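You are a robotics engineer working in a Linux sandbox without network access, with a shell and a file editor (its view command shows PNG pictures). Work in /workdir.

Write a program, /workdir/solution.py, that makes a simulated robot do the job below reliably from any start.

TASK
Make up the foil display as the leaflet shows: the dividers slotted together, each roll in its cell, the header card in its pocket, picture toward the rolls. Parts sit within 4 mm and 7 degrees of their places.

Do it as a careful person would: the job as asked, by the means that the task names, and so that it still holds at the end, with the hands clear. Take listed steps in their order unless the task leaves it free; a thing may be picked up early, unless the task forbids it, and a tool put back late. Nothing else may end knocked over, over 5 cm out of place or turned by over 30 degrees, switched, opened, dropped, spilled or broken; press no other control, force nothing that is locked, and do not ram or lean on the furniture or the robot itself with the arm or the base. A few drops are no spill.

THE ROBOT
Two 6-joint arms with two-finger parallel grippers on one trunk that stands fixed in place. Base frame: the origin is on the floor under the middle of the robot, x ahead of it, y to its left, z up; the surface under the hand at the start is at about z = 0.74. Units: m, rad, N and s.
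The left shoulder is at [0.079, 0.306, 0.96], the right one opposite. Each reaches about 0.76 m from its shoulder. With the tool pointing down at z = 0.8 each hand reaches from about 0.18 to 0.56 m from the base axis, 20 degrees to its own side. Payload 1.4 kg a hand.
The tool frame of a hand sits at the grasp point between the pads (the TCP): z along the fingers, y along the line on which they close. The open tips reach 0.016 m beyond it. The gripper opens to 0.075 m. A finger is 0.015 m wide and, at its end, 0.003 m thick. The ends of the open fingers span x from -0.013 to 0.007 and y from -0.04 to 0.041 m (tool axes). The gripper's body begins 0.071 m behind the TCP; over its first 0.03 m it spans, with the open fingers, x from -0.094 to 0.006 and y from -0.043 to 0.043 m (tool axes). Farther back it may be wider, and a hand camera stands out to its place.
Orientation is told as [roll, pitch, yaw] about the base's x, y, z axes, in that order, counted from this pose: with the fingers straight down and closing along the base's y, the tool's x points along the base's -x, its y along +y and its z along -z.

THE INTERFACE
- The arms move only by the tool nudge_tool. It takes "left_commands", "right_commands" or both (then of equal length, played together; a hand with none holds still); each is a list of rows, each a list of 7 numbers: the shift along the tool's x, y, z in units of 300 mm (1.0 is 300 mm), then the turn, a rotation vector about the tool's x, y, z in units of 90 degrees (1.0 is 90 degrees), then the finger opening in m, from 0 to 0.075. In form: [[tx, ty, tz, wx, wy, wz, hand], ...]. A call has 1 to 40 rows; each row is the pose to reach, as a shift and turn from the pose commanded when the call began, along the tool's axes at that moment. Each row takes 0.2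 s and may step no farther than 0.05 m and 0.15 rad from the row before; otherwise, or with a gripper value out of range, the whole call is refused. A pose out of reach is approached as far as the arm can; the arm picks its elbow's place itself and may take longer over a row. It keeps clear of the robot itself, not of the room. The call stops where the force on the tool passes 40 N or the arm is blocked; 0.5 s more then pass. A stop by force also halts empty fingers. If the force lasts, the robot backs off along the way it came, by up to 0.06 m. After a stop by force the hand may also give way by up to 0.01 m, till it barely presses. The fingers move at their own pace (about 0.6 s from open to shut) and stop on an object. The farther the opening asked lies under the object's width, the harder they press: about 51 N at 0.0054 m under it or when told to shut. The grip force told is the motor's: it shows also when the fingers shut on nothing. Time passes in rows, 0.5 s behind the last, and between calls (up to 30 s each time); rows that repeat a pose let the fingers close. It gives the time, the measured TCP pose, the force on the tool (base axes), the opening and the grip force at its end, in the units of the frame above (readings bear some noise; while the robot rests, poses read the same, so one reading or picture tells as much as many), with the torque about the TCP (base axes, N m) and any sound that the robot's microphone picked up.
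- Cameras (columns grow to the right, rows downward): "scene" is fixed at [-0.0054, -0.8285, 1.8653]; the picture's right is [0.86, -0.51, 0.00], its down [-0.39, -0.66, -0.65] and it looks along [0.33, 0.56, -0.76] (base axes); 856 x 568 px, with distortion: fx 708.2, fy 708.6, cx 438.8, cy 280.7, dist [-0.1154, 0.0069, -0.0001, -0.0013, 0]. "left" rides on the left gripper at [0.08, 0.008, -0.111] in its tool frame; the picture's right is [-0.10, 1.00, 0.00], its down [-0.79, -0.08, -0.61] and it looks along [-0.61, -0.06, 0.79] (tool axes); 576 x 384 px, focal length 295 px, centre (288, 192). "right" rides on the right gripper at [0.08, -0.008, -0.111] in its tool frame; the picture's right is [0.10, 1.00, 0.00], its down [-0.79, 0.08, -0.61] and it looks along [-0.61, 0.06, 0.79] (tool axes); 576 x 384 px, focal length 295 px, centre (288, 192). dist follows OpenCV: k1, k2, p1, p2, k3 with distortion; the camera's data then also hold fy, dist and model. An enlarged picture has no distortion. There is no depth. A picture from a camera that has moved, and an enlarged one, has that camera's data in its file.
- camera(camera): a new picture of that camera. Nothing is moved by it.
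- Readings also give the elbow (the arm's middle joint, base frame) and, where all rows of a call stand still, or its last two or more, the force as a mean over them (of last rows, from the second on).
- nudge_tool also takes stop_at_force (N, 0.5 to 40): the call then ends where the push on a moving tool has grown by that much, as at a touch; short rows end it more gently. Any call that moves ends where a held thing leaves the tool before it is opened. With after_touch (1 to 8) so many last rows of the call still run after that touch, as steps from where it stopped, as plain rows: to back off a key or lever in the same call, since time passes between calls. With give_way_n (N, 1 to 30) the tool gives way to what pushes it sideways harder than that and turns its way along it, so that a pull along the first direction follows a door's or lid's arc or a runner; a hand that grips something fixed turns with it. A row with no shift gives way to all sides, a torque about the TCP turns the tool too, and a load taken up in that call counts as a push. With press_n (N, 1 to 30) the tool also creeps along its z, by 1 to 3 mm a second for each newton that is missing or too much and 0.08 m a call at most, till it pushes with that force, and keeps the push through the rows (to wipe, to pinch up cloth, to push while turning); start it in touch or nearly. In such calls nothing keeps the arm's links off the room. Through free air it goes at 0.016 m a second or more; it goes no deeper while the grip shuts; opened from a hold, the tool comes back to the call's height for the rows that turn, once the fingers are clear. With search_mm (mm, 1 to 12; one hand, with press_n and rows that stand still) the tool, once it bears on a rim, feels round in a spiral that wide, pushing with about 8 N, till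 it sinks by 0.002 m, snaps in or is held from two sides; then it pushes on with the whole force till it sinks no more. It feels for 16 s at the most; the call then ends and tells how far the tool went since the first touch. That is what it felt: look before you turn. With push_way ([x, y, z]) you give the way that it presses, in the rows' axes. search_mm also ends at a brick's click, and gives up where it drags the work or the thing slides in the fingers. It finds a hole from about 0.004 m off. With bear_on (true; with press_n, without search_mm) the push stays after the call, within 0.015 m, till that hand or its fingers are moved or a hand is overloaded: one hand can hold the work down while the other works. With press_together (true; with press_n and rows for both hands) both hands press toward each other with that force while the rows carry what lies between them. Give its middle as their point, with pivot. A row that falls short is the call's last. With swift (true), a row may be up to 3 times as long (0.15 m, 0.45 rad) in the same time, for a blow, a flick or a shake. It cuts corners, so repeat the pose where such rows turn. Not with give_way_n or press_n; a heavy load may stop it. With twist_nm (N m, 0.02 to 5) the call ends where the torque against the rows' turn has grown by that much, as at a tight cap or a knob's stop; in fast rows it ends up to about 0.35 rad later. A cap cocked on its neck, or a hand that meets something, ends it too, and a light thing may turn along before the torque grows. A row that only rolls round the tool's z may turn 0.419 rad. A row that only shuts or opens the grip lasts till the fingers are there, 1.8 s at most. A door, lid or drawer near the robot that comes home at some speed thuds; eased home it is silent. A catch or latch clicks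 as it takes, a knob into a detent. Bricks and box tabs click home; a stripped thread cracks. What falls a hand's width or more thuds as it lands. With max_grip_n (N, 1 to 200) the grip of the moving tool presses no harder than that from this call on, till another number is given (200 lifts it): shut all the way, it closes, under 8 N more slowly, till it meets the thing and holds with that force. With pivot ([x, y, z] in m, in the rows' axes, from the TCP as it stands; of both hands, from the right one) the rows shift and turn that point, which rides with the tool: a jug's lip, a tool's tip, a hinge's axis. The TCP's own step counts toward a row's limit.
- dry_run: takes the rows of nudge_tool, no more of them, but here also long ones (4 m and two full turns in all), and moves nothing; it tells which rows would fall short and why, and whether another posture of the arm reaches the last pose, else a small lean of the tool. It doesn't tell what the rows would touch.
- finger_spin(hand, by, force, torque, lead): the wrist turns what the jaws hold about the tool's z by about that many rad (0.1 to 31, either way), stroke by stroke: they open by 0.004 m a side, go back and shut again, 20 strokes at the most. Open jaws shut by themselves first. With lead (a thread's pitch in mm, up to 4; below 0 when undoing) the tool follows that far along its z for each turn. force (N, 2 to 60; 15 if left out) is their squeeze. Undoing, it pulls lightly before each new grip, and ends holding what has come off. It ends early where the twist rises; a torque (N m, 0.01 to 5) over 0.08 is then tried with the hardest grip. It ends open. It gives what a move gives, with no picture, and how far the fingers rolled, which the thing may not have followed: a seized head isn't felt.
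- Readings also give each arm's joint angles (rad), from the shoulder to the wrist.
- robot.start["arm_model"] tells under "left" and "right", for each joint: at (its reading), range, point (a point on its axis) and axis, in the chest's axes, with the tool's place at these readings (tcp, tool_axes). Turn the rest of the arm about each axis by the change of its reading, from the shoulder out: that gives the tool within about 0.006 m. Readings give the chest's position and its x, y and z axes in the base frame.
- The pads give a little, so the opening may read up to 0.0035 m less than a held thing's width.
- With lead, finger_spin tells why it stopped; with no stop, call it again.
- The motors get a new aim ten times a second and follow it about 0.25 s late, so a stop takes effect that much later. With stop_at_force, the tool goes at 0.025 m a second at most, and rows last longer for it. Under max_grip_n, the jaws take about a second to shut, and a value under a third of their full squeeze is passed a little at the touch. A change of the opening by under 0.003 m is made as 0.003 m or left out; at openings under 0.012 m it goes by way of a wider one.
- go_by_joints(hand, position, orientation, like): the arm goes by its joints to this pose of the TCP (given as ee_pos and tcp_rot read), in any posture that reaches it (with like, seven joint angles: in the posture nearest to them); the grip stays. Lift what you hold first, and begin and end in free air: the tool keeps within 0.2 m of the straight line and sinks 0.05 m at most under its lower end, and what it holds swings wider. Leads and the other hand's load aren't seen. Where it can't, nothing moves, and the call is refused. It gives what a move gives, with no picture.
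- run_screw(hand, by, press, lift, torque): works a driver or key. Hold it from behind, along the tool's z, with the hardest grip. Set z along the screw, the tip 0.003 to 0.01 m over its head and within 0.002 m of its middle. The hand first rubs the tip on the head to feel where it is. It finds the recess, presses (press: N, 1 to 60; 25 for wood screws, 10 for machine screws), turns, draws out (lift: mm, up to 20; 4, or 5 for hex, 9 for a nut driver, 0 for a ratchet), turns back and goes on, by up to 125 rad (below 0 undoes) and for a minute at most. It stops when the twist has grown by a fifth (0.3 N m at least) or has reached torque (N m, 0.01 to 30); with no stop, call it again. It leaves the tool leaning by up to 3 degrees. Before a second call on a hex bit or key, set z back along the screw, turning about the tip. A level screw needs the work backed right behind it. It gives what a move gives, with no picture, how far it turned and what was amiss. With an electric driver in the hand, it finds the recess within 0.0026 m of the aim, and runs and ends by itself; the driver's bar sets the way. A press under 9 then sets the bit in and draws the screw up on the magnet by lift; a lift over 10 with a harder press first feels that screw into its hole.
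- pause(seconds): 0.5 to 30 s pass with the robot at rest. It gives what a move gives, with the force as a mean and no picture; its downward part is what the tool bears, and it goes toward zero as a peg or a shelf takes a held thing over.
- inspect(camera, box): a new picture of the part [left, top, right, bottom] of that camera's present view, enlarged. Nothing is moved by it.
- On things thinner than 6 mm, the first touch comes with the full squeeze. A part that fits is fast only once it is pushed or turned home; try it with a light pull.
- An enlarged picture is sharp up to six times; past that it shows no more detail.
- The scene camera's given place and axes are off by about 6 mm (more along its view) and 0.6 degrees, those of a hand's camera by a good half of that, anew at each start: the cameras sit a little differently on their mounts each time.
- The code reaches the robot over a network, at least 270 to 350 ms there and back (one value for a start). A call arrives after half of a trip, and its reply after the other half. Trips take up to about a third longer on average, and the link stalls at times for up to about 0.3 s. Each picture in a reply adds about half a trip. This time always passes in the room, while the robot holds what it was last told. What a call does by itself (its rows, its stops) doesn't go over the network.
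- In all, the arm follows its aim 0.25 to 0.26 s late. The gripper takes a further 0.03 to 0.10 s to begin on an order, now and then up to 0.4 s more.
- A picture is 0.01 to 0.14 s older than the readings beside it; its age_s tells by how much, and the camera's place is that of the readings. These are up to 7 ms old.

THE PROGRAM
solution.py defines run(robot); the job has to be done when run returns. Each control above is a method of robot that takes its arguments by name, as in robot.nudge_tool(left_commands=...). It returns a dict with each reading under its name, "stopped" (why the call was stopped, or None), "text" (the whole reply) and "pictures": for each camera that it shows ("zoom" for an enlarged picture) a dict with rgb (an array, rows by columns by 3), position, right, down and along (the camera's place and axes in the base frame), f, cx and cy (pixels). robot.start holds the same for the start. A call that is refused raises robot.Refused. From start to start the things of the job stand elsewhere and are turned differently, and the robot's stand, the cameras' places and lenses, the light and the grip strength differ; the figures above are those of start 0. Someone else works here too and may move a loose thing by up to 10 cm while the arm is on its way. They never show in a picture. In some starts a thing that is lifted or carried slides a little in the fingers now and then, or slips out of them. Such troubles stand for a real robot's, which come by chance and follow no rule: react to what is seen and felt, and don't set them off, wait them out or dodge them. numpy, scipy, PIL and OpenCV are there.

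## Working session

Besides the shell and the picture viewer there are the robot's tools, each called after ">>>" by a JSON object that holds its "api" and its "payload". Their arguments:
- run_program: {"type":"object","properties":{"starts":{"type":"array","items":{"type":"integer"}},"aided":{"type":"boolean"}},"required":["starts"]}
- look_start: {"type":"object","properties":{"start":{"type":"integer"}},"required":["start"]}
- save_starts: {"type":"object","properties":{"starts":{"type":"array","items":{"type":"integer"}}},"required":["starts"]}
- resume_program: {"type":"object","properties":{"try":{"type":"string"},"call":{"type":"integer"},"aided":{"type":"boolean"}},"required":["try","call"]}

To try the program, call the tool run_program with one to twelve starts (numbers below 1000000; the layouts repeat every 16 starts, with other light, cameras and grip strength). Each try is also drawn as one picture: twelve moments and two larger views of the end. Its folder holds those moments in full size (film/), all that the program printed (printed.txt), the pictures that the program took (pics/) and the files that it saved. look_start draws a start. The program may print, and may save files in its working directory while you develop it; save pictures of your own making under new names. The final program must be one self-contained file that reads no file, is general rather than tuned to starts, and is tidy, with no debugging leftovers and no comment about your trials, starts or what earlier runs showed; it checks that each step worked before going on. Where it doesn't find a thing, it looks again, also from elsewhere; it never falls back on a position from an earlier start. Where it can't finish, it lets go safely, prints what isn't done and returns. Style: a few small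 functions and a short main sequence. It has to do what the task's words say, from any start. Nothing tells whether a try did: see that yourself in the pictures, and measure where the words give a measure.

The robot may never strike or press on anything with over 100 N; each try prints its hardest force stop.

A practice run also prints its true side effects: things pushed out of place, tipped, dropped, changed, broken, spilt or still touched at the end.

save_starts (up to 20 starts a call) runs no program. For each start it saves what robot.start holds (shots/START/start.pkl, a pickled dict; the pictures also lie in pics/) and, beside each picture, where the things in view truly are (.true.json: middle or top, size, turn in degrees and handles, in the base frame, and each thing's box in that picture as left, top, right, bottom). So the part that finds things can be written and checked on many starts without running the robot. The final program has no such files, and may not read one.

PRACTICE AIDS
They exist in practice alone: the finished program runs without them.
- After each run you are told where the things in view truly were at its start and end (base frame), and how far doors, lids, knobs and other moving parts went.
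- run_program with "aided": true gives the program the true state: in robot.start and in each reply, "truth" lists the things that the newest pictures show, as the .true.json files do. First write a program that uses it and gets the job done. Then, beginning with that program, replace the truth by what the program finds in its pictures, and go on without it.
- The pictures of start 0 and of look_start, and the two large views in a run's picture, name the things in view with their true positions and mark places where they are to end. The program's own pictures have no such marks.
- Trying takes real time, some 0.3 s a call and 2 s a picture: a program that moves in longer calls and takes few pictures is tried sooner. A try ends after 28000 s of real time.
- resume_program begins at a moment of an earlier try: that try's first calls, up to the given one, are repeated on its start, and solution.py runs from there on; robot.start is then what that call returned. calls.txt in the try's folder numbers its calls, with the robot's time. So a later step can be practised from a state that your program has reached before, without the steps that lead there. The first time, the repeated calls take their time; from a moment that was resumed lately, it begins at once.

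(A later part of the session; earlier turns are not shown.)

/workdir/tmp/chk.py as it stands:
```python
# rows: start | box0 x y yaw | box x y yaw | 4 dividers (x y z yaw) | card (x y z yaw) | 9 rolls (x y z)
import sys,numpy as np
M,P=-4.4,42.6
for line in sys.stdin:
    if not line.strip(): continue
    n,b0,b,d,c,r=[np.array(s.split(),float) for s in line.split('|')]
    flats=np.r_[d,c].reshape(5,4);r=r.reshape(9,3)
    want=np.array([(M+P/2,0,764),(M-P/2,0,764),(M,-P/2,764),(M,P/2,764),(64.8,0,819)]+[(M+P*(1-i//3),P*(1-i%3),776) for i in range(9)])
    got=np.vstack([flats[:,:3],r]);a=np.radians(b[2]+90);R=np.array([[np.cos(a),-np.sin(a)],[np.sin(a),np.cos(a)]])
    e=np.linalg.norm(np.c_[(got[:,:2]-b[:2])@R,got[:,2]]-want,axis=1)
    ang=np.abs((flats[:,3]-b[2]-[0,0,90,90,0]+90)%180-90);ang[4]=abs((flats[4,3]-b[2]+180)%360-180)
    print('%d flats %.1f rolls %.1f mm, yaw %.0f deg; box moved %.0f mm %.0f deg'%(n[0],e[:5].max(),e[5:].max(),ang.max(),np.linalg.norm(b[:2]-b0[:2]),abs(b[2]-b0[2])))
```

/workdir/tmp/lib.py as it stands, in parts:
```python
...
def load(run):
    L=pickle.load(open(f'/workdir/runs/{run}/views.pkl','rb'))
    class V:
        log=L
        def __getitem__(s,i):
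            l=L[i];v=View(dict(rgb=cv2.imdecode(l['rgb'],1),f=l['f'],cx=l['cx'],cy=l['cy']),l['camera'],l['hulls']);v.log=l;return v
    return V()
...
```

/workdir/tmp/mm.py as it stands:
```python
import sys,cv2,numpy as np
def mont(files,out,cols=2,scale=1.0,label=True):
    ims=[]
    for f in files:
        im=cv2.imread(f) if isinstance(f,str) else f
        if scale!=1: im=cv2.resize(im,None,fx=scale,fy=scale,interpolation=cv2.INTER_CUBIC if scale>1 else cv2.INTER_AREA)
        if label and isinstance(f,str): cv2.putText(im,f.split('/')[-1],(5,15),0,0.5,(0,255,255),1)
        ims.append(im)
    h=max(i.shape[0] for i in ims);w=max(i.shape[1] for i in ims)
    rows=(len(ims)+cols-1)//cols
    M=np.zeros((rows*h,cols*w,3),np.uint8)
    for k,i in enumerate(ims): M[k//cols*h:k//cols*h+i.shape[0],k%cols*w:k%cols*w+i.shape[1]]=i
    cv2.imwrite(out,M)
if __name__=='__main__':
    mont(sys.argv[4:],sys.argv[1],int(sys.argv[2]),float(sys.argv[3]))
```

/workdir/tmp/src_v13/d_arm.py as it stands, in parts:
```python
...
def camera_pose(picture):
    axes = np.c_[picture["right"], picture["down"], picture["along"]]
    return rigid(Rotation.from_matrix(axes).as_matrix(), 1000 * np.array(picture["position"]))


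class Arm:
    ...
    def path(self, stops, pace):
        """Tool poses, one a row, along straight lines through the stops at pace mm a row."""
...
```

>>> {"api": "run_program", "payload": {"starts": [141,130,131,132,133]}}

```text
start 141: the program ran to its end; ended at 1412 s after 702 calls; force stops 0; side effects: none; picture: runs/076_start141/film.png
truly, at the start (base frame, m): display box middle [0.513, -0.01, 0.762], turned -119.0 degrees; slotted divider middle [0.446, 0.204, 0.766], turned -86.0 degrees; slotted divider middle [0.491, 0.207, 0.766], turned -86.0 degrees; slotted divider middle [0.536, 0.21, 0.766], turned -86.0 degrees; slotted divider middle [0.58, 0.213, 0.766], turned -86.0 degrees; header card middle [0.623, 0.216, 0.821], turned -86.0 degrees; gold foil roll middle [0.536, -0.339, 0.772], turned -91.0 degrees; silver foil roll middle [0.405, -0.149, 0.772], turned -120.0 degrees; orange foil roll middle [0.687, -0.249, 0.772], turned -120.0 degrees; red foil roll middle [0.438, -0.306, 0.772], turned -109.0 degrees; pink foil roll middle [0.618, -0.208, 0.772], turned -63.0 degrees; purple foil roll middle [0.543, -0.224, 0.772], turned -89.0 degrees; blue foil roll middle [0.336, -0.135, 0.772], turned -67.0 degrees; green foil roll middle [0.619, -0.3, 0.772], turned -119.0 degrees; black foil roll middle [0.54, -0.168, 0.772], turned -95.0 degrees; small letter t block middle [0.42, 0.54, 0.752], turned -98.0 degrees
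truly, at the end (base frame, m): display box middle [0.51, -0.023, 0.762], turned -116.0 degrees; slotted divider middle [0.525, -0.03, 0.764], turned -116.0 degrees; slotted divider middle [0.487, -0.011, 0.764], turned -116.0 degrees; slotted divider middle [0.496, -0.04, 0.764], turned -26.0 degrees; slotted divider middle [0.516, -0.001, 0.764], turned -27.0 degrees; header card middle [0.567, -0.051, 0.819], turned -116.0 degrees; gold foil roll middle [0.563, -0.001, 0.776], turned -67.0 degrees; silver foil roll middle [0.544, -0.039, 0.776], turned -121.0 degrees; orange foil roll middle [0.526, -0.077, 0.776], turned -148.0 degrees; red foil roll middle [0.524, 0.017, 0.776], turned -88.0 degrees; pink foil roll middle [0.507, -0.02, 0.776], turned -58.0 degrees; purple foil roll middle [0.487, -0.059, 0.776], turned -140.0 degrees; blue foil roll middle [0.487, 0.037, 0.776], turned -78.0 degrees; green foil roll middle [0.468, -0.002, 0.776], turned -100.0 degrees; black foil roll middle [0.448, -0.041, 0.776], turned -91.0 degrees; small letter t block middle [0.42, 0.54, 0.752], turned -98.0 degrees
The display is made up.

start 130: the program ran to its end; ended at 1487 s after 747 calls; force stops 0; side effects: none; picture: runs/076_start130/film.png
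truly, at the start (base frame, m): display box middle [0.492, -0.02, 0.762], turned -126.0 degrees; slotted divider middle [0.465, 0.206, 0.766], turned -98.0 degrees; slotted divider middle [0.509, 0.2, 0.766], turned -98.0 degrees; slotted divider middle [0.554, 0.193, 0.766], turned -98.0 degrees; slotted divider middle [0.598, 0.187, 0.766], turned -98.0 degrees; header card middle [0.64, 0.181, 0.821], turned -98.0 degrees; gold foil roll middle [0.519, -0.313, 0.772], turned -112.0 degrees; silver foil roll middle [0.355, -0.126, 0.772], turned -119.0 degrees; orange foil roll middle [0.616, -0.237, 0.772], turned -83.0 degrees; red foil roll middle [0.328, -0.201, 0.772], turned -96.0 degrees; pink foil roll middle [0.666, -0.041, 0.772], turned -101.0 degrees; purple foil roll middle [0.423, -0.161, 0.772], turned -110.0 degrees; blue foil roll middle [0.384, -0.243, 0.772], turned -95.0 degrees; green foil roll middle [0.594, -0.331, 0.772], turned -54.0 degrees; black foil roll middle [0.643, -0.138, 0.772], turned -58.0 degrees; small letter t block middle [0.42, 0.54, 0.752], turned -98.0 degrees
truly, at the end (base frame, m): display box middle [0.481, -0.027, 0.762], turned -124.0 degrees; slotted divider middle [0.496, -0.036, 0.764], turned -124.0 degrees; slotted divider middle [0.46, -0.012, 0.764], turned -124.0 degrees; slotted divider middle [0.466, -0.041, 0.764], turned -33.0 degrees; slotted divider middle [0.49, -0.006, 0.764], turned -33.0 degrees; header card middle [0.534, -0.062, 0.819], turned -124.0 degrees; gold foil roll middle [0.537, -0.012, 0.776], turned -97.0 degrees; silver foil roll middle [0.513, -0.047, 0.776], turned -138.0 degrees; orange foil roll middle [0.488, -0.084, 0.776], turned -73.0 degrees; red foil roll middle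 [0.502, 0.012, 0.776], turned -107.0 degrees; pink foil roll middle [0.478, -0.025, 0.776], turned -99.0 degrees; purple foil roll middle [0.456, -0.059, 0.776], turned -119.0 degrees; blue foil roll middle [0.466, 0.035, 0.776], turned -94.0 degrees; green foil roll middle [0.442, -0.001, 0.776], turned -37.0 degrees; black foil roll middle [0.417, -0.035, 0.776], turned -60.0 degrees; slotted rest middle [0.541, 0.188, 0.749], turned -100.0 degrees
The display is made up.

start 131: the program ran to its end; ended at 1423 s after 736 calls; force stops 0; side effects: none; picture: runs/076_start131/film.png
truly, at the start (base frame, m): display box middle [0.493, 0.035, 0.762], turned -63.0 degrees; slotted divider middle [0.455, 0.201, 0.766], turned -70.0 degrees; slotted divider middle [0.498, 0.216, 0.766], turned -70.0 degrees; slotted divider middle [0.54, 0.231, 0.766], turned -70.0 degrees; slotted divider middle [0.583, 0.246, 0.766], turned -70.0 degrees; header card middle [0.623, 0.26, 0.821], turned -70.0 degrees; gold foil roll middle [0.5, -0.251, 0.772], turned -115.0 degrees; silver foil roll middle [0.396, -0.11, 0.772], turned -94.0 degrees; orange foil roll middle [0.678, -0.136, 0.772], turned -95.0 degrees; red foil roll middle [0.416, -0.269, 0.772], turned -76.0 degrees; pink foil roll middle [0.601, -0.165, 0.772], turned -125.0 degrees; purple foil roll middle [0.529, -0.166, 0.772], turned -87.0 degrees; blue foil roll middle [0.414, -0.205, 0.772], turned -98.0 degrees; green foil roll middle [0.699, -0.232, 0.772], turned -110.0 degrees; black foil roll middle [0.46, -0.094, 0.772], turned -81.0 degrees; small letter t block middle [0.42, 0.59, 0.752], turned -98.0 degrees
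truly, at the end (base frame, m): display box middle [0.471, 0.036, 0.762], turned -53.0 degrees; slotted divider middle [0.484, 0.047, 0.764], turned -52.0 degrees; slotted divider middle [0.451, 0.021, 0.764], turned -53.0 degrees; slotted divider middle [0.481, 0.017, 0.764], turned 37.0 degrees; slotted divider middle [0.454, 0.05, 0.764], turned 38.0 degrees; header card middle [0.523, 0.077, 0.819], turned -53.0 degrees; gold foil roll middle [0.475, 0.091, 0.776], turned -37.0 degrees; silver foil roll middle [0.501, 0.061, 0.776], turned -43.0 degrees; orange foil roll middle [0.528, 0.026, 0.776], turned -47.0 degrees; red foil roll middle [0.443, 0.066, 0.776], turned 2.0 degrees; pink foil roll middle [0.468, 0.033, 0.776], turned -53.0 degrees; purple foil roll middle [0.493, -0.001, 0.776], turned -22.0 degrees; blue foil roll middle [0.408, 0.042, 0.776], turned -30.0 degrees; green foil roll middle [0.435, 0.007, 0.776], turned -37.0 degrees; black foil roll middle [0.46, -0.026, 0.776], turned -23.0 degrees; slotted rest middle [0.535, 0.224, 0.749], turned -72.0 degrees
The display is made up.

start 132: the program ran to its end; ended at 1485 s after 755 calls; force stops 0; side effects: none; picture: runs/076_start132/film.png
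truly, at the start (base frame, m): display box middle [0.5, 0.023, 0.762], turned -116.0 degrees; slotted divider middle [0.405, 0.233, 0.766], turned -84.0 degrees; slotted divider middle [0.45, 0.238, 0.766], turned -84.0 degrees; slotted divider middle [0.494, 0.243, 0.766], turned -84.0 degrees; slotted divider middle [0.539, 0.248, 0.766], turned -84.0 degrees; header card middle [0.581, 0.252, 0.821], turned -84.0 degrees; gold foil roll middle [0.491, -0.253, 0.772], turned -106.0 degrees; silver foil roll middle [0.403, -0.125, 0.772], turned -118.0 degrees; orange foil roll middle [0.574, -0.194, 0.772], turned -74.0 degrees; red foil roll middle [0.293, -0.217, 0.772], turned -63.0 degrees; pink foil roll middle [0.562, -0.127, 0.772], turned -83.0 degrees; purple foil roll middle [0.499, -0.164, 0.772], turned -99.0 degrees; blue foil roll middle [0.421, -0.21, 0.772], turned -52.0 degrees; green foil roll middle [0.566, -0.295, 0.772], turned -81.0 degrees; black foil roll middle [0.475, -0.11, 0.772], turned -90.0 degrees; small letter t block middle [0.37, 0.59, 0.752], turned -98.0 degrees
truly, at the end (base frame, m): display box middle [0.497, 0.024, 0.762], turned -105.0 degrees; slotted divider middle [0.513, 0.02, 0.764], turned -105.0 degrees; slotted divider middle [0.472, 0.031, 0.764], turned -105.0 degrees; slotted divider middle [0.487, 0.004, 0.764], turned -14.0 degrees; slotted divider middle [0.498, 0.046, 0.764], turned -14.0 degrees; header card middle [0.559, 0.009, 0.819], turned -105.0 degrees; gold foil roll middle [0.545, 0.056, 0.776], turned -81.0 degrees; silver foil roll middle [0.534, 0.014, 0.776], turned -115.0 degrees; orange foil roll middle [0.521, -0.028, 0.776], turned -52.0 degrees; red foil roll middle [0.504, 0.066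, 0.776], turned -81.0 degrees; pink foil roll middle [0.493, 0.026, 0.776], turned -73.0 degrees; purple foil roll middle [0.481, -0.016, 0.776], turned -33.0 degrees; blue foil roll middle [0.464, 0.077, 0.776], turned -30.0 degrees; green foil roll middle [0.451, 0.035, 0.776], turned -58.0 degrees; black foil roll middle [0.439, -0.005, 0.776], turned -84.0 degrees; slotted rest middle [0.488, 0.24, 0.749], turned -85.0 degrees
The display is made up.

start 133: the program ran to its end; ended at 1618 s after 795 calls; force stops 0; side effects: none; picture: runs/076_start133/film.png
truly, at the start (base frame, m): display box middle [0.532, 0.051, 0.762], turned -79.0 degrees; slotted divider middle [0.438, 0.202, 0.766], turned -64.0 degrees; slotted divider middle [0.478, 0.222, 0.766], turned -64.0 degrees; slotted divider middle [0.519, 0.242, 0.766], turned -64.0 degrees; slotted divider middle [0.559, 0.262, 0.766], turned -64.0 degrees; header card middle [0.597, 0.28, 0.821], turned -64.0 degrees; gold foil roll middle [0.5, -0.304, 0.772], turned -88.0 degrees; silver foil roll middle [0.543, -0.071, 0.772], turned -71.0 degrees; orange foil roll middle [0.607, -0.217, 0.772], turned -70.0 degrees; red foil roll middle [0.406, -0.304, 0.772], turned -91.0 degrees; pink foil roll middle [0.474, -0.093, 0.772], turned -119.0 degrees; purple foil roll middle [0.414, -0.174, 0.772], turned -64.0 degrees; blue foil roll middle [0.329, -0.123, 0.772], turned -94.0 degrees; green foil roll middle [0.594, -0.363, 0.772], turned -114.0 degrees; black foil roll middle [0.612, -0.072, 0.772], turned -62.0 degrees; small letter t block middle [0.42, 0.54, 0.752], turned -98.0 degrees
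truly, at the end (base frame, m): display box middle [0.535, 0.038, 0.762], turned -76.0 degrees; slotted divider middle [0.551, 0.043, 0.764], turned -77.0 degrees; slotted divider middle [0.51, 0.033, 0.764], turned -76.0 degrees; slotted divider middle [0.535, 0.017, 0.764], turned 14.0 degrees; slotted divider middle [0.526, 0.059, 0.764], turned 14.0 degrees; header card middle [0.597, 0.055, 0.819], turned -76.0 degrees; gold foil roll middle [0.563, 0.09, 0.776], turned -36.0 degrees; silver foil roll middle [0.571, 0.045, 0.776], turned -37.0 degrees; orange foil roll middle [0.581, 0.004, 0.776], turned -21.0 degrees; red foil roll middle [0.519, 0.078, 0.776], turned -30.0 degrees; pink foil roll middle [0.53, 0.035, 0.776], turned -116.0 degrees; purple foil roll middle [0.541, -0.006, 0.776], turned -21.0 degrees; blue foil roll middle [0.479, 0.068, 0.776], turned -67.0 degrees; green foil roll middle [0.489, 0.026, 0.776], turned -47.0 degrees; black foil roll middle [0.499, -0.016, 0.776], turned -20.0 degrees; slotted rest middle [0.513, 0.234, 0.749], turned -65.0 degrees
The display is made up.
```

```bash
cd /workdir; cat > tmp/rows076.txt <<'E'
141|513 -10 -119|510 -23 -116|525 -30 764 -116 487 -11 764 -116 496 -40 764 -26 516 -1 764 -27|567 -51 819 -116|563 -1 776 544 -39 776 526 -77 776 524 17 776 507 -20 776 487 -59 776 487 37 776 468 -2 776 448 -41 776
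130|492 -20 -126|481 -27 -124|496 -36 764 -124 460 -12 764 -124 466 -41 764 -33 490 -6 764 -33|534 -62 819 -124|537 -12 776 513 -47 776 488 -84 776 502 12 776 478 -25 776 456 -59 776 466 35 776 442 -1 776 417 -35 776
131|493 35 -63|471 36 -53|484 47 764 -52 451 21 764 -53 481 17 764 37 454 50 764 38|523 77 819 -53|475 91 776 501 61 776 528 26 776 443 66 776 468 33 776 493 -1 776 408 42 776 435 7 776 460 -26 776
132|500 23 -116|497 24 -105|513 20 764 -105 472 31 764 -105 487 4 764 -14 498 46 764 -14|559 9 819 -105|545 56 776 534 14 776 521 -28 776 504 66 776 493 26 776 481 -16 776 464 77 776 451 35 776 439 -5 776
133|532 51 -79|535 38 -76|551 43 764 -77 510 33 764 -76 535 17 764 14 526 59 764 14|597 55 819 -76|563 90 776 571 45 776 581 4 776 519 78 776 530 35 776 541 -6 776 479 68 776 489 26 776 499 -16 776
E
python3 tmp/chk.py < tmp/rows076.txt; cmp solution.py tmp/final_v5.py
```

```text
141 flats 1.3 rolls 1.4 mm, yaw 1 deg; box moved 13 mm 3 deg
130 flats 1.4 rolls 2.6 mm, yaw 1 deg; box moved 13 mm 2 deg
131 flats 2.0 rolls 2.2 mm, yaw 1 deg; box moved 22 mm 10 deg
132 flats 1.9 rolls 2.1 mm, yaw 1 deg; box moved 3 mm 11 deg
133 flats 1.6 rolls 2.5 mm, yaw 1 deg; box moved 13 mm 3 deg
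```

>>> {"api": "run_program", "payload": {"starts": [134,135,136,137,138]}}

```text
start 134: the program ran to its end; ended at 1780 s after 922 calls; force stops 0; side effects: none; picture: runs/077_start134/film.png
truly, at the start (base frame, m): display box middle [0.436, 0.02, 0.762], turned -124.0 degrees; slotted divider middle [0.391, 0.29, 0.766], turned -93.0 degrees; slotted divider middle [0.436, 0.287, 0.766], turned -93.0 degrees; slotted divider middle [0.481, 0.285, 0.766], turned -93.0 degrees; slotted divider middle [0.526, 0.282, 0.766], turned -93.0 degrees; header card middle [0.568, 0.28, 0.821], turned -93.0 degrees; gold foil roll middle [0.455, -0.321, 0.772], turned -66.0 degrees; silver foil roll middle [0.292, -0.115, 0.772], turned -105.0 degrees; orange foil roll middle [0.55, -0.245, 0.772], turned -89.0 degrees; red foil roll middle [0.302, -0.19, 0.772], turned -59.0 degrees; pink foil roll middle [0.571, -0.179, 0.772], turned -100.0 degrees; purple foil roll middle [0.385, -0.136, 0.772], turned -68.0 degrees; blue foil roll middle [0.35, -0.255, 0.772], turned -79.0 degrees; green foil roll middle [0.567, -0.316, 0.772], turned -102.0 degrees; black foil roll middle [0.481, -0.184, 0.772], turned -116.0 degrees; slotted rest middle [0.481, 0.285, 0.749], turned -93.0 degrees
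truly, at the end (base frame, m): 
Trying again: the box is not where it was.
Trying again: something slipped from the right hand.
The display is made up.

start 135: the program ran to its end; ended at 1492 s after 783 calls; force stops 0; side effects: none; picture: runs/077_start135/film.png
truly, at the start (base frame, m): display box middle [0.469, 0.037, 0.762], turned -106.0 degrees; slotted divider middle [0.434, 0.282, 0.766], turned -64.0 degrees; slotted divider middle [0.475, 0.301, 0.766], turned -64.0 degrees; slotted divider middle [0.515, 0.321, 0.766], turned -64.0 degrees; slotted divider middle [0.556, 0.341, 0.766], turned -64.0 degrees; header card middle [0.594, 0.36, 0.821], turned -64.0 degrees; gold foil roll middle [0.508, -0.239, 0.772], turned -90.0 degrees; silver foil roll middle [0.33, -0.119, 0.772], turned -98.0 degrees; orange foil roll middle [0.594, -0.192, 0.772], turned -63.0 degrees; red foil roll middle [0.32, -0.196, 0.772], turned -71.0 degrees; pink foil roll middle [0.604, -0.124, 0.772], turned -79.0 degrees; purple foil roll middle [0.486, -0.166, 0.772], turned -93.0 degrees; blue foil roll middle [0.391, -0.126, 0.772], turned -90.0 degrees; green foil roll middle [0.45, -0.271, 0.772], turned -96.0 degrees; black foil roll middle [0.485, -0.102, 0.772], turned -109.0 degrees; slotted rest middle [0.515, 0.321, 0.749], turned -64.0 degrees
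truly, at the end (base frame, m): display box middle [0.439, 0.042, 0.762], turned -95.0 degrees; slotted divider middle [0.457, 0.04, 0.764], turned -95.0 degrees; slotted divider middle [0.414, 0.045, 0.764], turned -95.0 degrees; slotted divider middle [0.434, 0.022, 0.764], turned -6.0 degrees; slotted divider middle [0.437, 0.064, 0.764], turned -5.0 degrees; header card middle [0.501, 0.037, 0.819], turned -95.0 degrees; gold foil roll middle [0.48, 0.08, 0.776], turned -63.0 degrees; silver foil roll middle [0.478, 0.038, 0.776], turned -100.0 degrees; orange foil roll middle [0.473, -0.005, 0.776], turned -20.0 degrees; red foil roll middle [0.438, 0.084, 0.776], turned -71.0 degrees; pink foil roll middle [0.434, 0.042, 0.776], turned -33.0 degrees; purple foil roll middle [0.434, 0.0, 0.776], turned -110.0 degrees; blue foil roll middle [0.396, 0.09, 0.776], turned -77.0 degrees; green foil roll middle [0.394, 0.046, 0.776], turned -61.0 degrees; black foil roll middle [0.388, 0.003, 0.776], turned -94.0 degrees; slotted rest middle [0.514, 0.313, 0.749], turned -65.0 degrees
Trying again: the pink roll is not where it was.
Not in place: header card.

start 136: the program ran to its end; ended at 2138 s after 989 calls; force stops 0; side effects: none; picture: runs/077_start136/film.png
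truly, at the start (base frame, m): display box middle [0.451, -0.009, 0.762], turned -104.0 degrees; slotted divider middle [0.281, 0.243, 0.766], turned -93.0 degrees; slotted divider middle [0.326, 0.24, 0.766], turned -93.0 degrees; slotted divider middle [0.371, 0.238, 0.766], turned -93.0 degrees; slotted divider middle [0.416, 0.235, 0.766], turned -93.0 degrees; header card middle [0.458, 0.232, 0.821], turned -93.0 degrees; gold foil roll middle [0.461, -0.341, 0.772], turned -80.0 degrees; silver foil roll middle [0.371, -0.135, 0.772], turned -93.0 degrees; orange foil roll middle [0.541, -0.222, 0.772], turned -111.0 degrees; red foil roll middle [0.34, -0.306, 0.772], turned -107.0 degrees; pink foil roll middle [0.548, -0.145, 0.772], turned -95.0 degrees; purple foil roll middle [0.473, -0.278, 0.772], turned -90.0 degrees; blue foil roll middle [0.296, -0.196, 0.772], turned -102.0 degrees; green foil roll middle [0.539, -0.323, 0.772], turned -118.0 degrees; black foil roll middle [0.426, -0.164, 0.772], turned -85.0 degrees; slotted rest middle [0.371, 0.238, 0.749], turned -93.0 degrees
truly, at the end (base frame, m): display box middle [0.441, -0.009, 0.762], turned -104.0 degrees; slotted divider middle [0.458, -0.013, 0.764], turned -105.0 degrees; slotted divider middle [0.416, -0.002, 0.764], turned -104.0 degrees; slotted divider middle [0.432, -0.027, 0.764], turned -15.0 degrees; slotted divider middle [0.442, 0.014, 0.764], turned -15.0 degrees; header card middle [0.503, -0.025, 0.819], turned -104.0 degrees; gold foil roll middle [0.49, 0.024, 0.776], turned -25.0 degrees; silver foil roll middle [0.478, -0.016, 0.776], turned -67.0 degrees; orange foil roll middle [0.466, -0.06, 0.776], turned -89.0 degrees; red foil roll middle [0.447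, 0.034, 0.776], turned -75.0 degrees; pink foil roll middle [0.438, -0.006, 0.776], turned -91.0 degrees; purple foil roll middle [0.426, -0.048, 0.776], turned -63.0 degrees; blue foil roll middle [0.408, 0.046, 0.776], turned -116.0 degrees; green foil roll middle [0.395, 0.005, 0.776], turned -130.0 degrees; black foil roll middle [0.384, -0.037, 0.776], turned -75.0 degrees; slotted rest middle [0.375, 0.237, 0.749], turned -94.0 degrees
Trying again: something slipped from the right hand.
Trying again: the box is not where it was.
The display is made up.

start 137: the program ran to its end; ended at 2433 s after 1384 calls; force stops 0; side effects: none; picture: runs/077_start137/film.png
truly, at the start (base frame, m): display box middle [0.447, -0.025, 0.762], turned -125.0 degrees; slotted divider middle [0.313, 0.302, 0.766], turned -116.0 degrees; slotted divider middle [0.353, 0.282, 0.766], turned -116.0 degrees; slotted divider middle [0.394, 0.263, 0.766], turned -116.0 degrees; slotted divider middle [0.434, 0.243, 0.766], turned -116.0 degrees; header card middle [0.473, 0.225, 0.821], turned -116.0 degrees; gold foil roll middle [0.488, -0.353, 0.772], turned -76.0 degrees; silver foil roll middle [0.391, -0.158, 0.772], turned -93.0 degrees; orange foil roll middle [0.566, -0.25, 0.772], turned -76.0 degrees; red foil roll middle [0.285, -0.312, 0.772], turned -67.0 degrees; pink foil roll middle [0.583, -0.05, 0.772], turned -118.0 degrees; purple foil roll middle [0.578, -0.163, 0.772], turned -68.0 degrees; blue foil roll middle [0.299, -0.222, 0.772], turned -98.0 degrees; green foil roll middle [0.662, -0.225, 0.772], turned -64.0 degrees; black foil roll middle [0.461, -0.181, 0.772], turned -118.0 degrees; small letter t block middle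 [0.37, 0.54, 0.752], turned -98.0 degrees
truly, at the end (base frame, m): display box middle [0.432, -0.017, 0.762], turned -123.0 degrees; slotted divider middle [0.446, -0.025, 0.764], turned 57.0 degrees; slotted divider middle [0.41, -0.003, 0.764], turned 57.0 degrees; slotted divider middle [0.416, -0.032, 0.764], turned -33.0 degrees; slotted divider middle [0.44, 0.003, 0.764], turned -32.0 degrees; header card middle [0.476, 0.225, 0.821], turned -115.0 degrees; gold foil roll middle [0.487, -0.001, 0.776], turned -64.0 degrees; silver foil roll middle [0.465, -0.037, 0.776], turned -18.0 degrees; orange foil roll middle [0.442, -0.074, 0.776], turned -78.0 degrees; red foil roll middle [0.452, 0.019, 0.776], turned -2.0 degrees; pink foil roll middle [0.53, -0.322, 0.758], turned -159.0 degrees; purple foil roll middle [0.578, -0.163, 0.772], turned -68.0 degrees; blue foil roll middle [0.299, -0.222, 0.772], turned -98.0 degrees; green foil roll middle [0.662, -0.225, 0.772], turned -64.0 degrees; black foil roll middle [0.462, -0.181, 0.772], turned -118.0 degrees; slotted rest middle [0.394, 0.264, 0.749], turned -115.0 degrees
Trying again: the gold roll is not where it was.
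Trying again: something slipped from the right hand.
Trying again: the silver roll is not where it was.
Trying again: something slipped from the right hand.
Trying again: something slipped from the right hand.
Trying again: the fingers do not get round the pink roll.
Trying again: the fingers do not get round the pink roll.
Trying again: there is no room to stand the pink roll up.
Trying again: there is no room to stand the pink roll up.
Trying again: the fingers do not get round the pink roll.
Trying again: the fingers do not get round the pink roll.
Trying again: something slipped from the right hand.
Stopped: the pink roll could not be put in.
Not in place: pink roll, purple roll, blue roll, green roll, black roll, header card.

start 138: the program ran to its end; ended at 1685 s after 844 calls; force stops 0; side effects: none; picture: runs/077_start138/film.png
truly, at the start (base frame, m): display box middle [0.528, -0.066, 0.762], turned -111.0 degrees; slotted divider middle [0.44, 0.171, 0.766], turned -68.0 degrees; slotted divider middle [0.482, 0.188, 0.766], turned -68.0 degrees; slotted divider middle [0.523, 0.205, 0.766], turned -68.0 degrees; slotted divider middle [0.565, 0.222, 0.766], turned -68.0 degrees; header card middle [0.604, 0.238, 0.821], turned -68.0 degrees; gold foil roll middle [0.471, -0.374, 0.772], turned -63.0 degrees; silver foil roll middle [0.296, -0.11, 0.772], turned -81.0 degrees; orange foil roll middle [0.59, -0.272, 0.772], turned -84.0 degrees; red foil roll middle [0.351, -0.363, 0.772], turned -92.0 degrees; pink foil roll middle [0.54, -0.196, 0.772], turned -93.0 degrees; purple foil roll middle [0.534, -0.265, 0.772], turned -97.0 degrees; blue foil roll middle [0.357, -0.199, 0.772], turned -98.0 degrees;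 green foil roll middle [0.435, -0.287, 0.772], turned -74.0 degrees; black foil roll middle [0.461, -0.195, 0.772], turned -98.0 degrees; small letter t block middle [0.37, 0.49, 0.752], turned -98.0 degrees
truly, at the end (base frame, m): display box middle [0.519, -0.092, 0.762], turned -106.0 degrees; slotted divider middle [0.535, -0.096, 0.764], turned -107.0 degrees; slotted divider middle [0.495, -0.084, 0.764], turned -107.0 degrees; slotted divider middle [0.509, -0.111, 0.764], turned -17.0 degrees; slotted divider middle [0.521, -0.069, 0.764], turned -17.0 degrees; header card middle [0.581, -0.109, 0.819], turned -106.0 degrees; gold foil roll middle [0.569, -0.06, 0.776], turned -27.0 degrees; silver foil roll middle [0.557, -0.105, 0.776], turned -102.0 degrees; orange foil roll middle [0.542, -0.145, 0.776], turned -53.0 degrees; red foil roll middle [0.528, -0.05, 0.776], turned -51.0 degrees; pink foil roll middle [0.514, -0.09, 0.776], turned -68.0 degrees; purple foil roll middle [0.501, -0.132, 0.776], turned -76.0 degrees; blue foil roll middle [0.486, -0.037, 0.776], turned -88.0 degrees; green foil roll middle [0.473, -0.078, 0.776], turned -52.0 degrees; black foil roll middle [0.461, -0.119, 0.776], turned -88.0 degrees; small letter t block middle [0.37, 0.49, 0.752], turned -98.0 degrees
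Trying again: the header card does not go in.
The display is made up.
```

```bash
cd /workdir; cat > tmp/rows077.txt <<'E'
135|469 37 -106|439 42 -95|457 40 764 -95 414 45 764 -95 434 22 764 -6 437 64 764 -5|501 37 819 -95|480 80 776 478 38 776 473 -5 776 438 84 776 434 42 776 434 0 776 396 90 776 394 46 776 388 3 776
136|451 -9 -104|441 -9 -104|458 -13 764 -105 416 -2 764 -104 432 -27 764 -15 442 14 764 -15|503 -25 819 -104|490 24 776 478 -16 776 466 -60 776 447 34 776 438 -6 776 426 -48 776 408 46 776 395 5 776 384 -37 776
138|528 -66 -111|519 -92 -106|535 -96 764 -107 495 -84 764 -107 509 -111 764 -17 521 -69 764 -17|581 -109 819 -106|569 -60 776 557 -105 776 542 -145 776 528 -50 776 514 -90 776 501 -132 776 486 -37 776 473 -78 776 461 -119 776
E
python3 tmp/chk.py < tmp/rows077.txt; cd tmp; cat > q.py <<'E'
from lib import *
import json,os
D='/workdir/runs/077_start137/pics/'
F=sorted(glob.glob(D+'*_right.png'),key=lambda f:int(os.path.basename(f).split('_')[0]));ims=[]
for f in F:
    n=int(os.path.basename(f).split('_')[0]);p=json.load(open(f[:-3]+'json'))
    if n>700 and p['position'][2]<0.95:
        print(n,np.array(p['position'])*1e3,np.array(p['along']));im=cv2.imread(f);cv2.putText(im,str(n),(5,25),0,1,(0,255,255),2);ims.append(cv2.resize(im,None,fx=.6,fy=.6))
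ims=ims[-16:];ims+=[ims[0]*0]*(-len(ims)%4)
cv2.imwrite('a.png',np.vstack([np.hstack(ims[i:i+4]) for i in range(0,len(ims),4)]))
E
python3 q.py
```

```text
135 flats 2.6 rolls 3.1 mm, yaw 1 deg; box moved 30 mm 11 deg
136 flats 1.7 rolls 3.2 mm, yaw 1 deg; box moved 10 mm 0 deg
138 flats 1.4 rolls 2.8 mm, yaw 1 deg; box moved 28 mm 5 deg
720 [ 476.  -321.1  824.8] [ 0.71  0.7  -0.04]
737 [ 377.5 -284.8  925.2] [ 0.83  0.12 -0.54]
766 [ 211.1 -221.8  924.6] [ 0.53 -0.64 -0.55]
799 [ 470.  -115.5  903. ] [ 0.82  0.43 -0.38]
881 [474.5 -35.  829.7] [ 1.    0.02 -0.06]
955 [473.9 -34.7 829.2] [ 1.    0.02 -0.06]
1162 [473.8 -38.3 830.5] [ 1.    0.02 -0.06]
1235 [476.  -35.3 829.9] [ 1.    0.02 -0.06]
1330 [475.1 -35.4 828.6] [ 1.    0.01 -0.05]
1347 [ 378.  -285.1  924.1] [ 0.83  0.12 -0.54]
1417 [338.6 -69.1 895.8] [ 0.91  0.26 -0.31]
```

View /workdir/tmp/a.png

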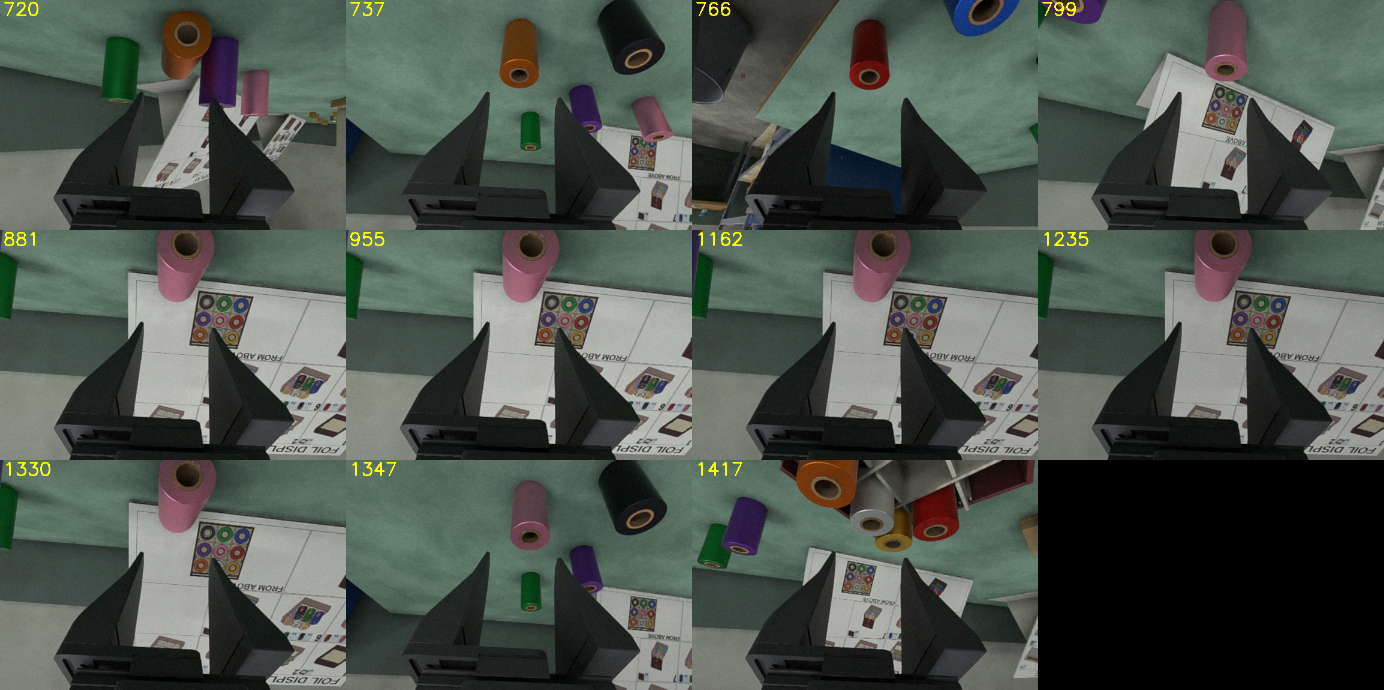

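View /workdir/runs/077_start137/film.png

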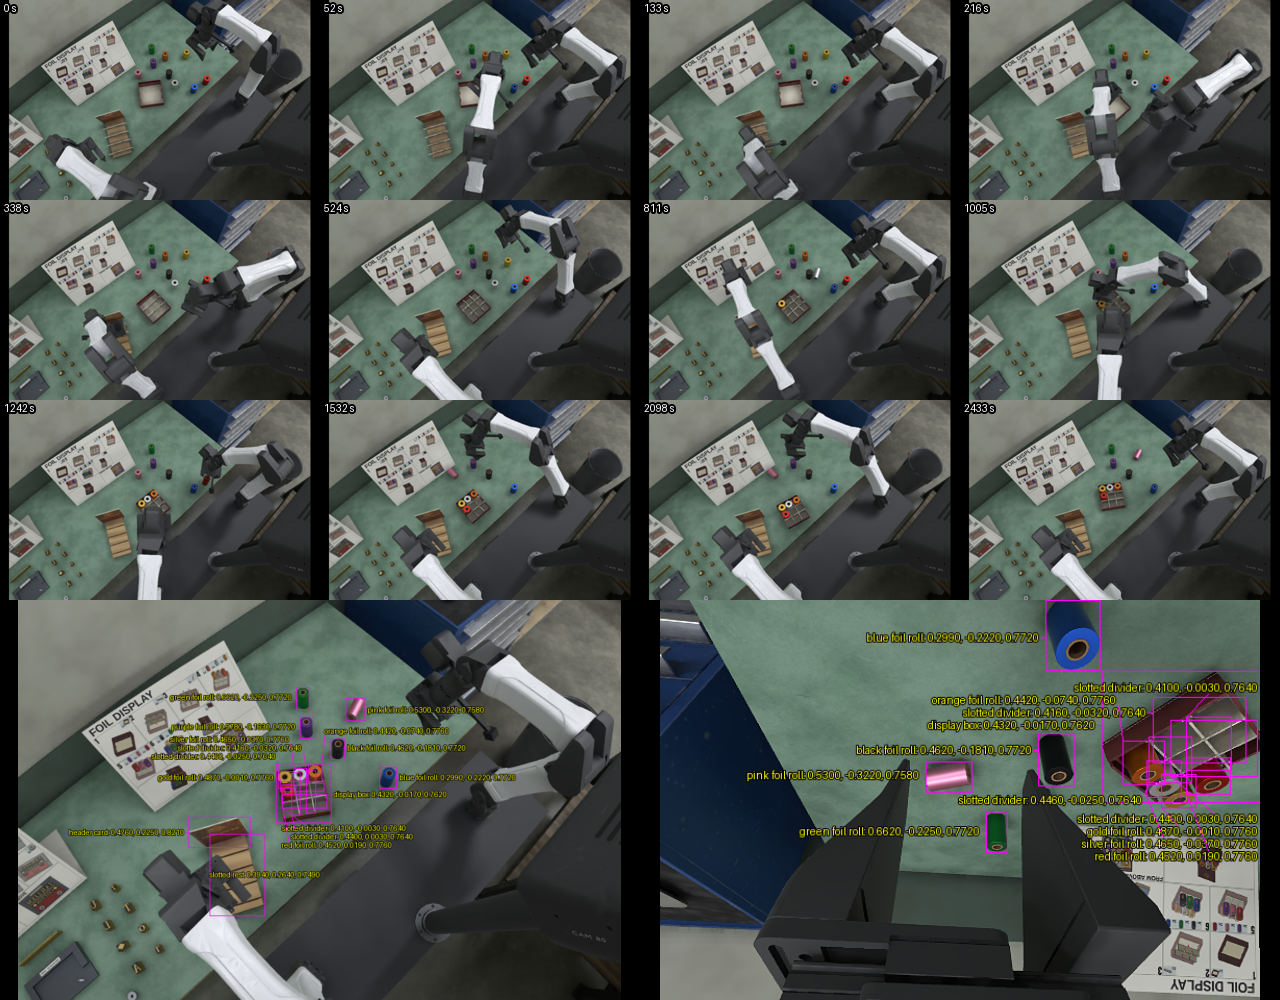

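>>> {"api": "save_starts", "payload": {"starts": [137]}}

```text
shots/137: start.pkl, pics/000_scene.true.json, pics/000_right.true.json, pics/000_left.true.json
```

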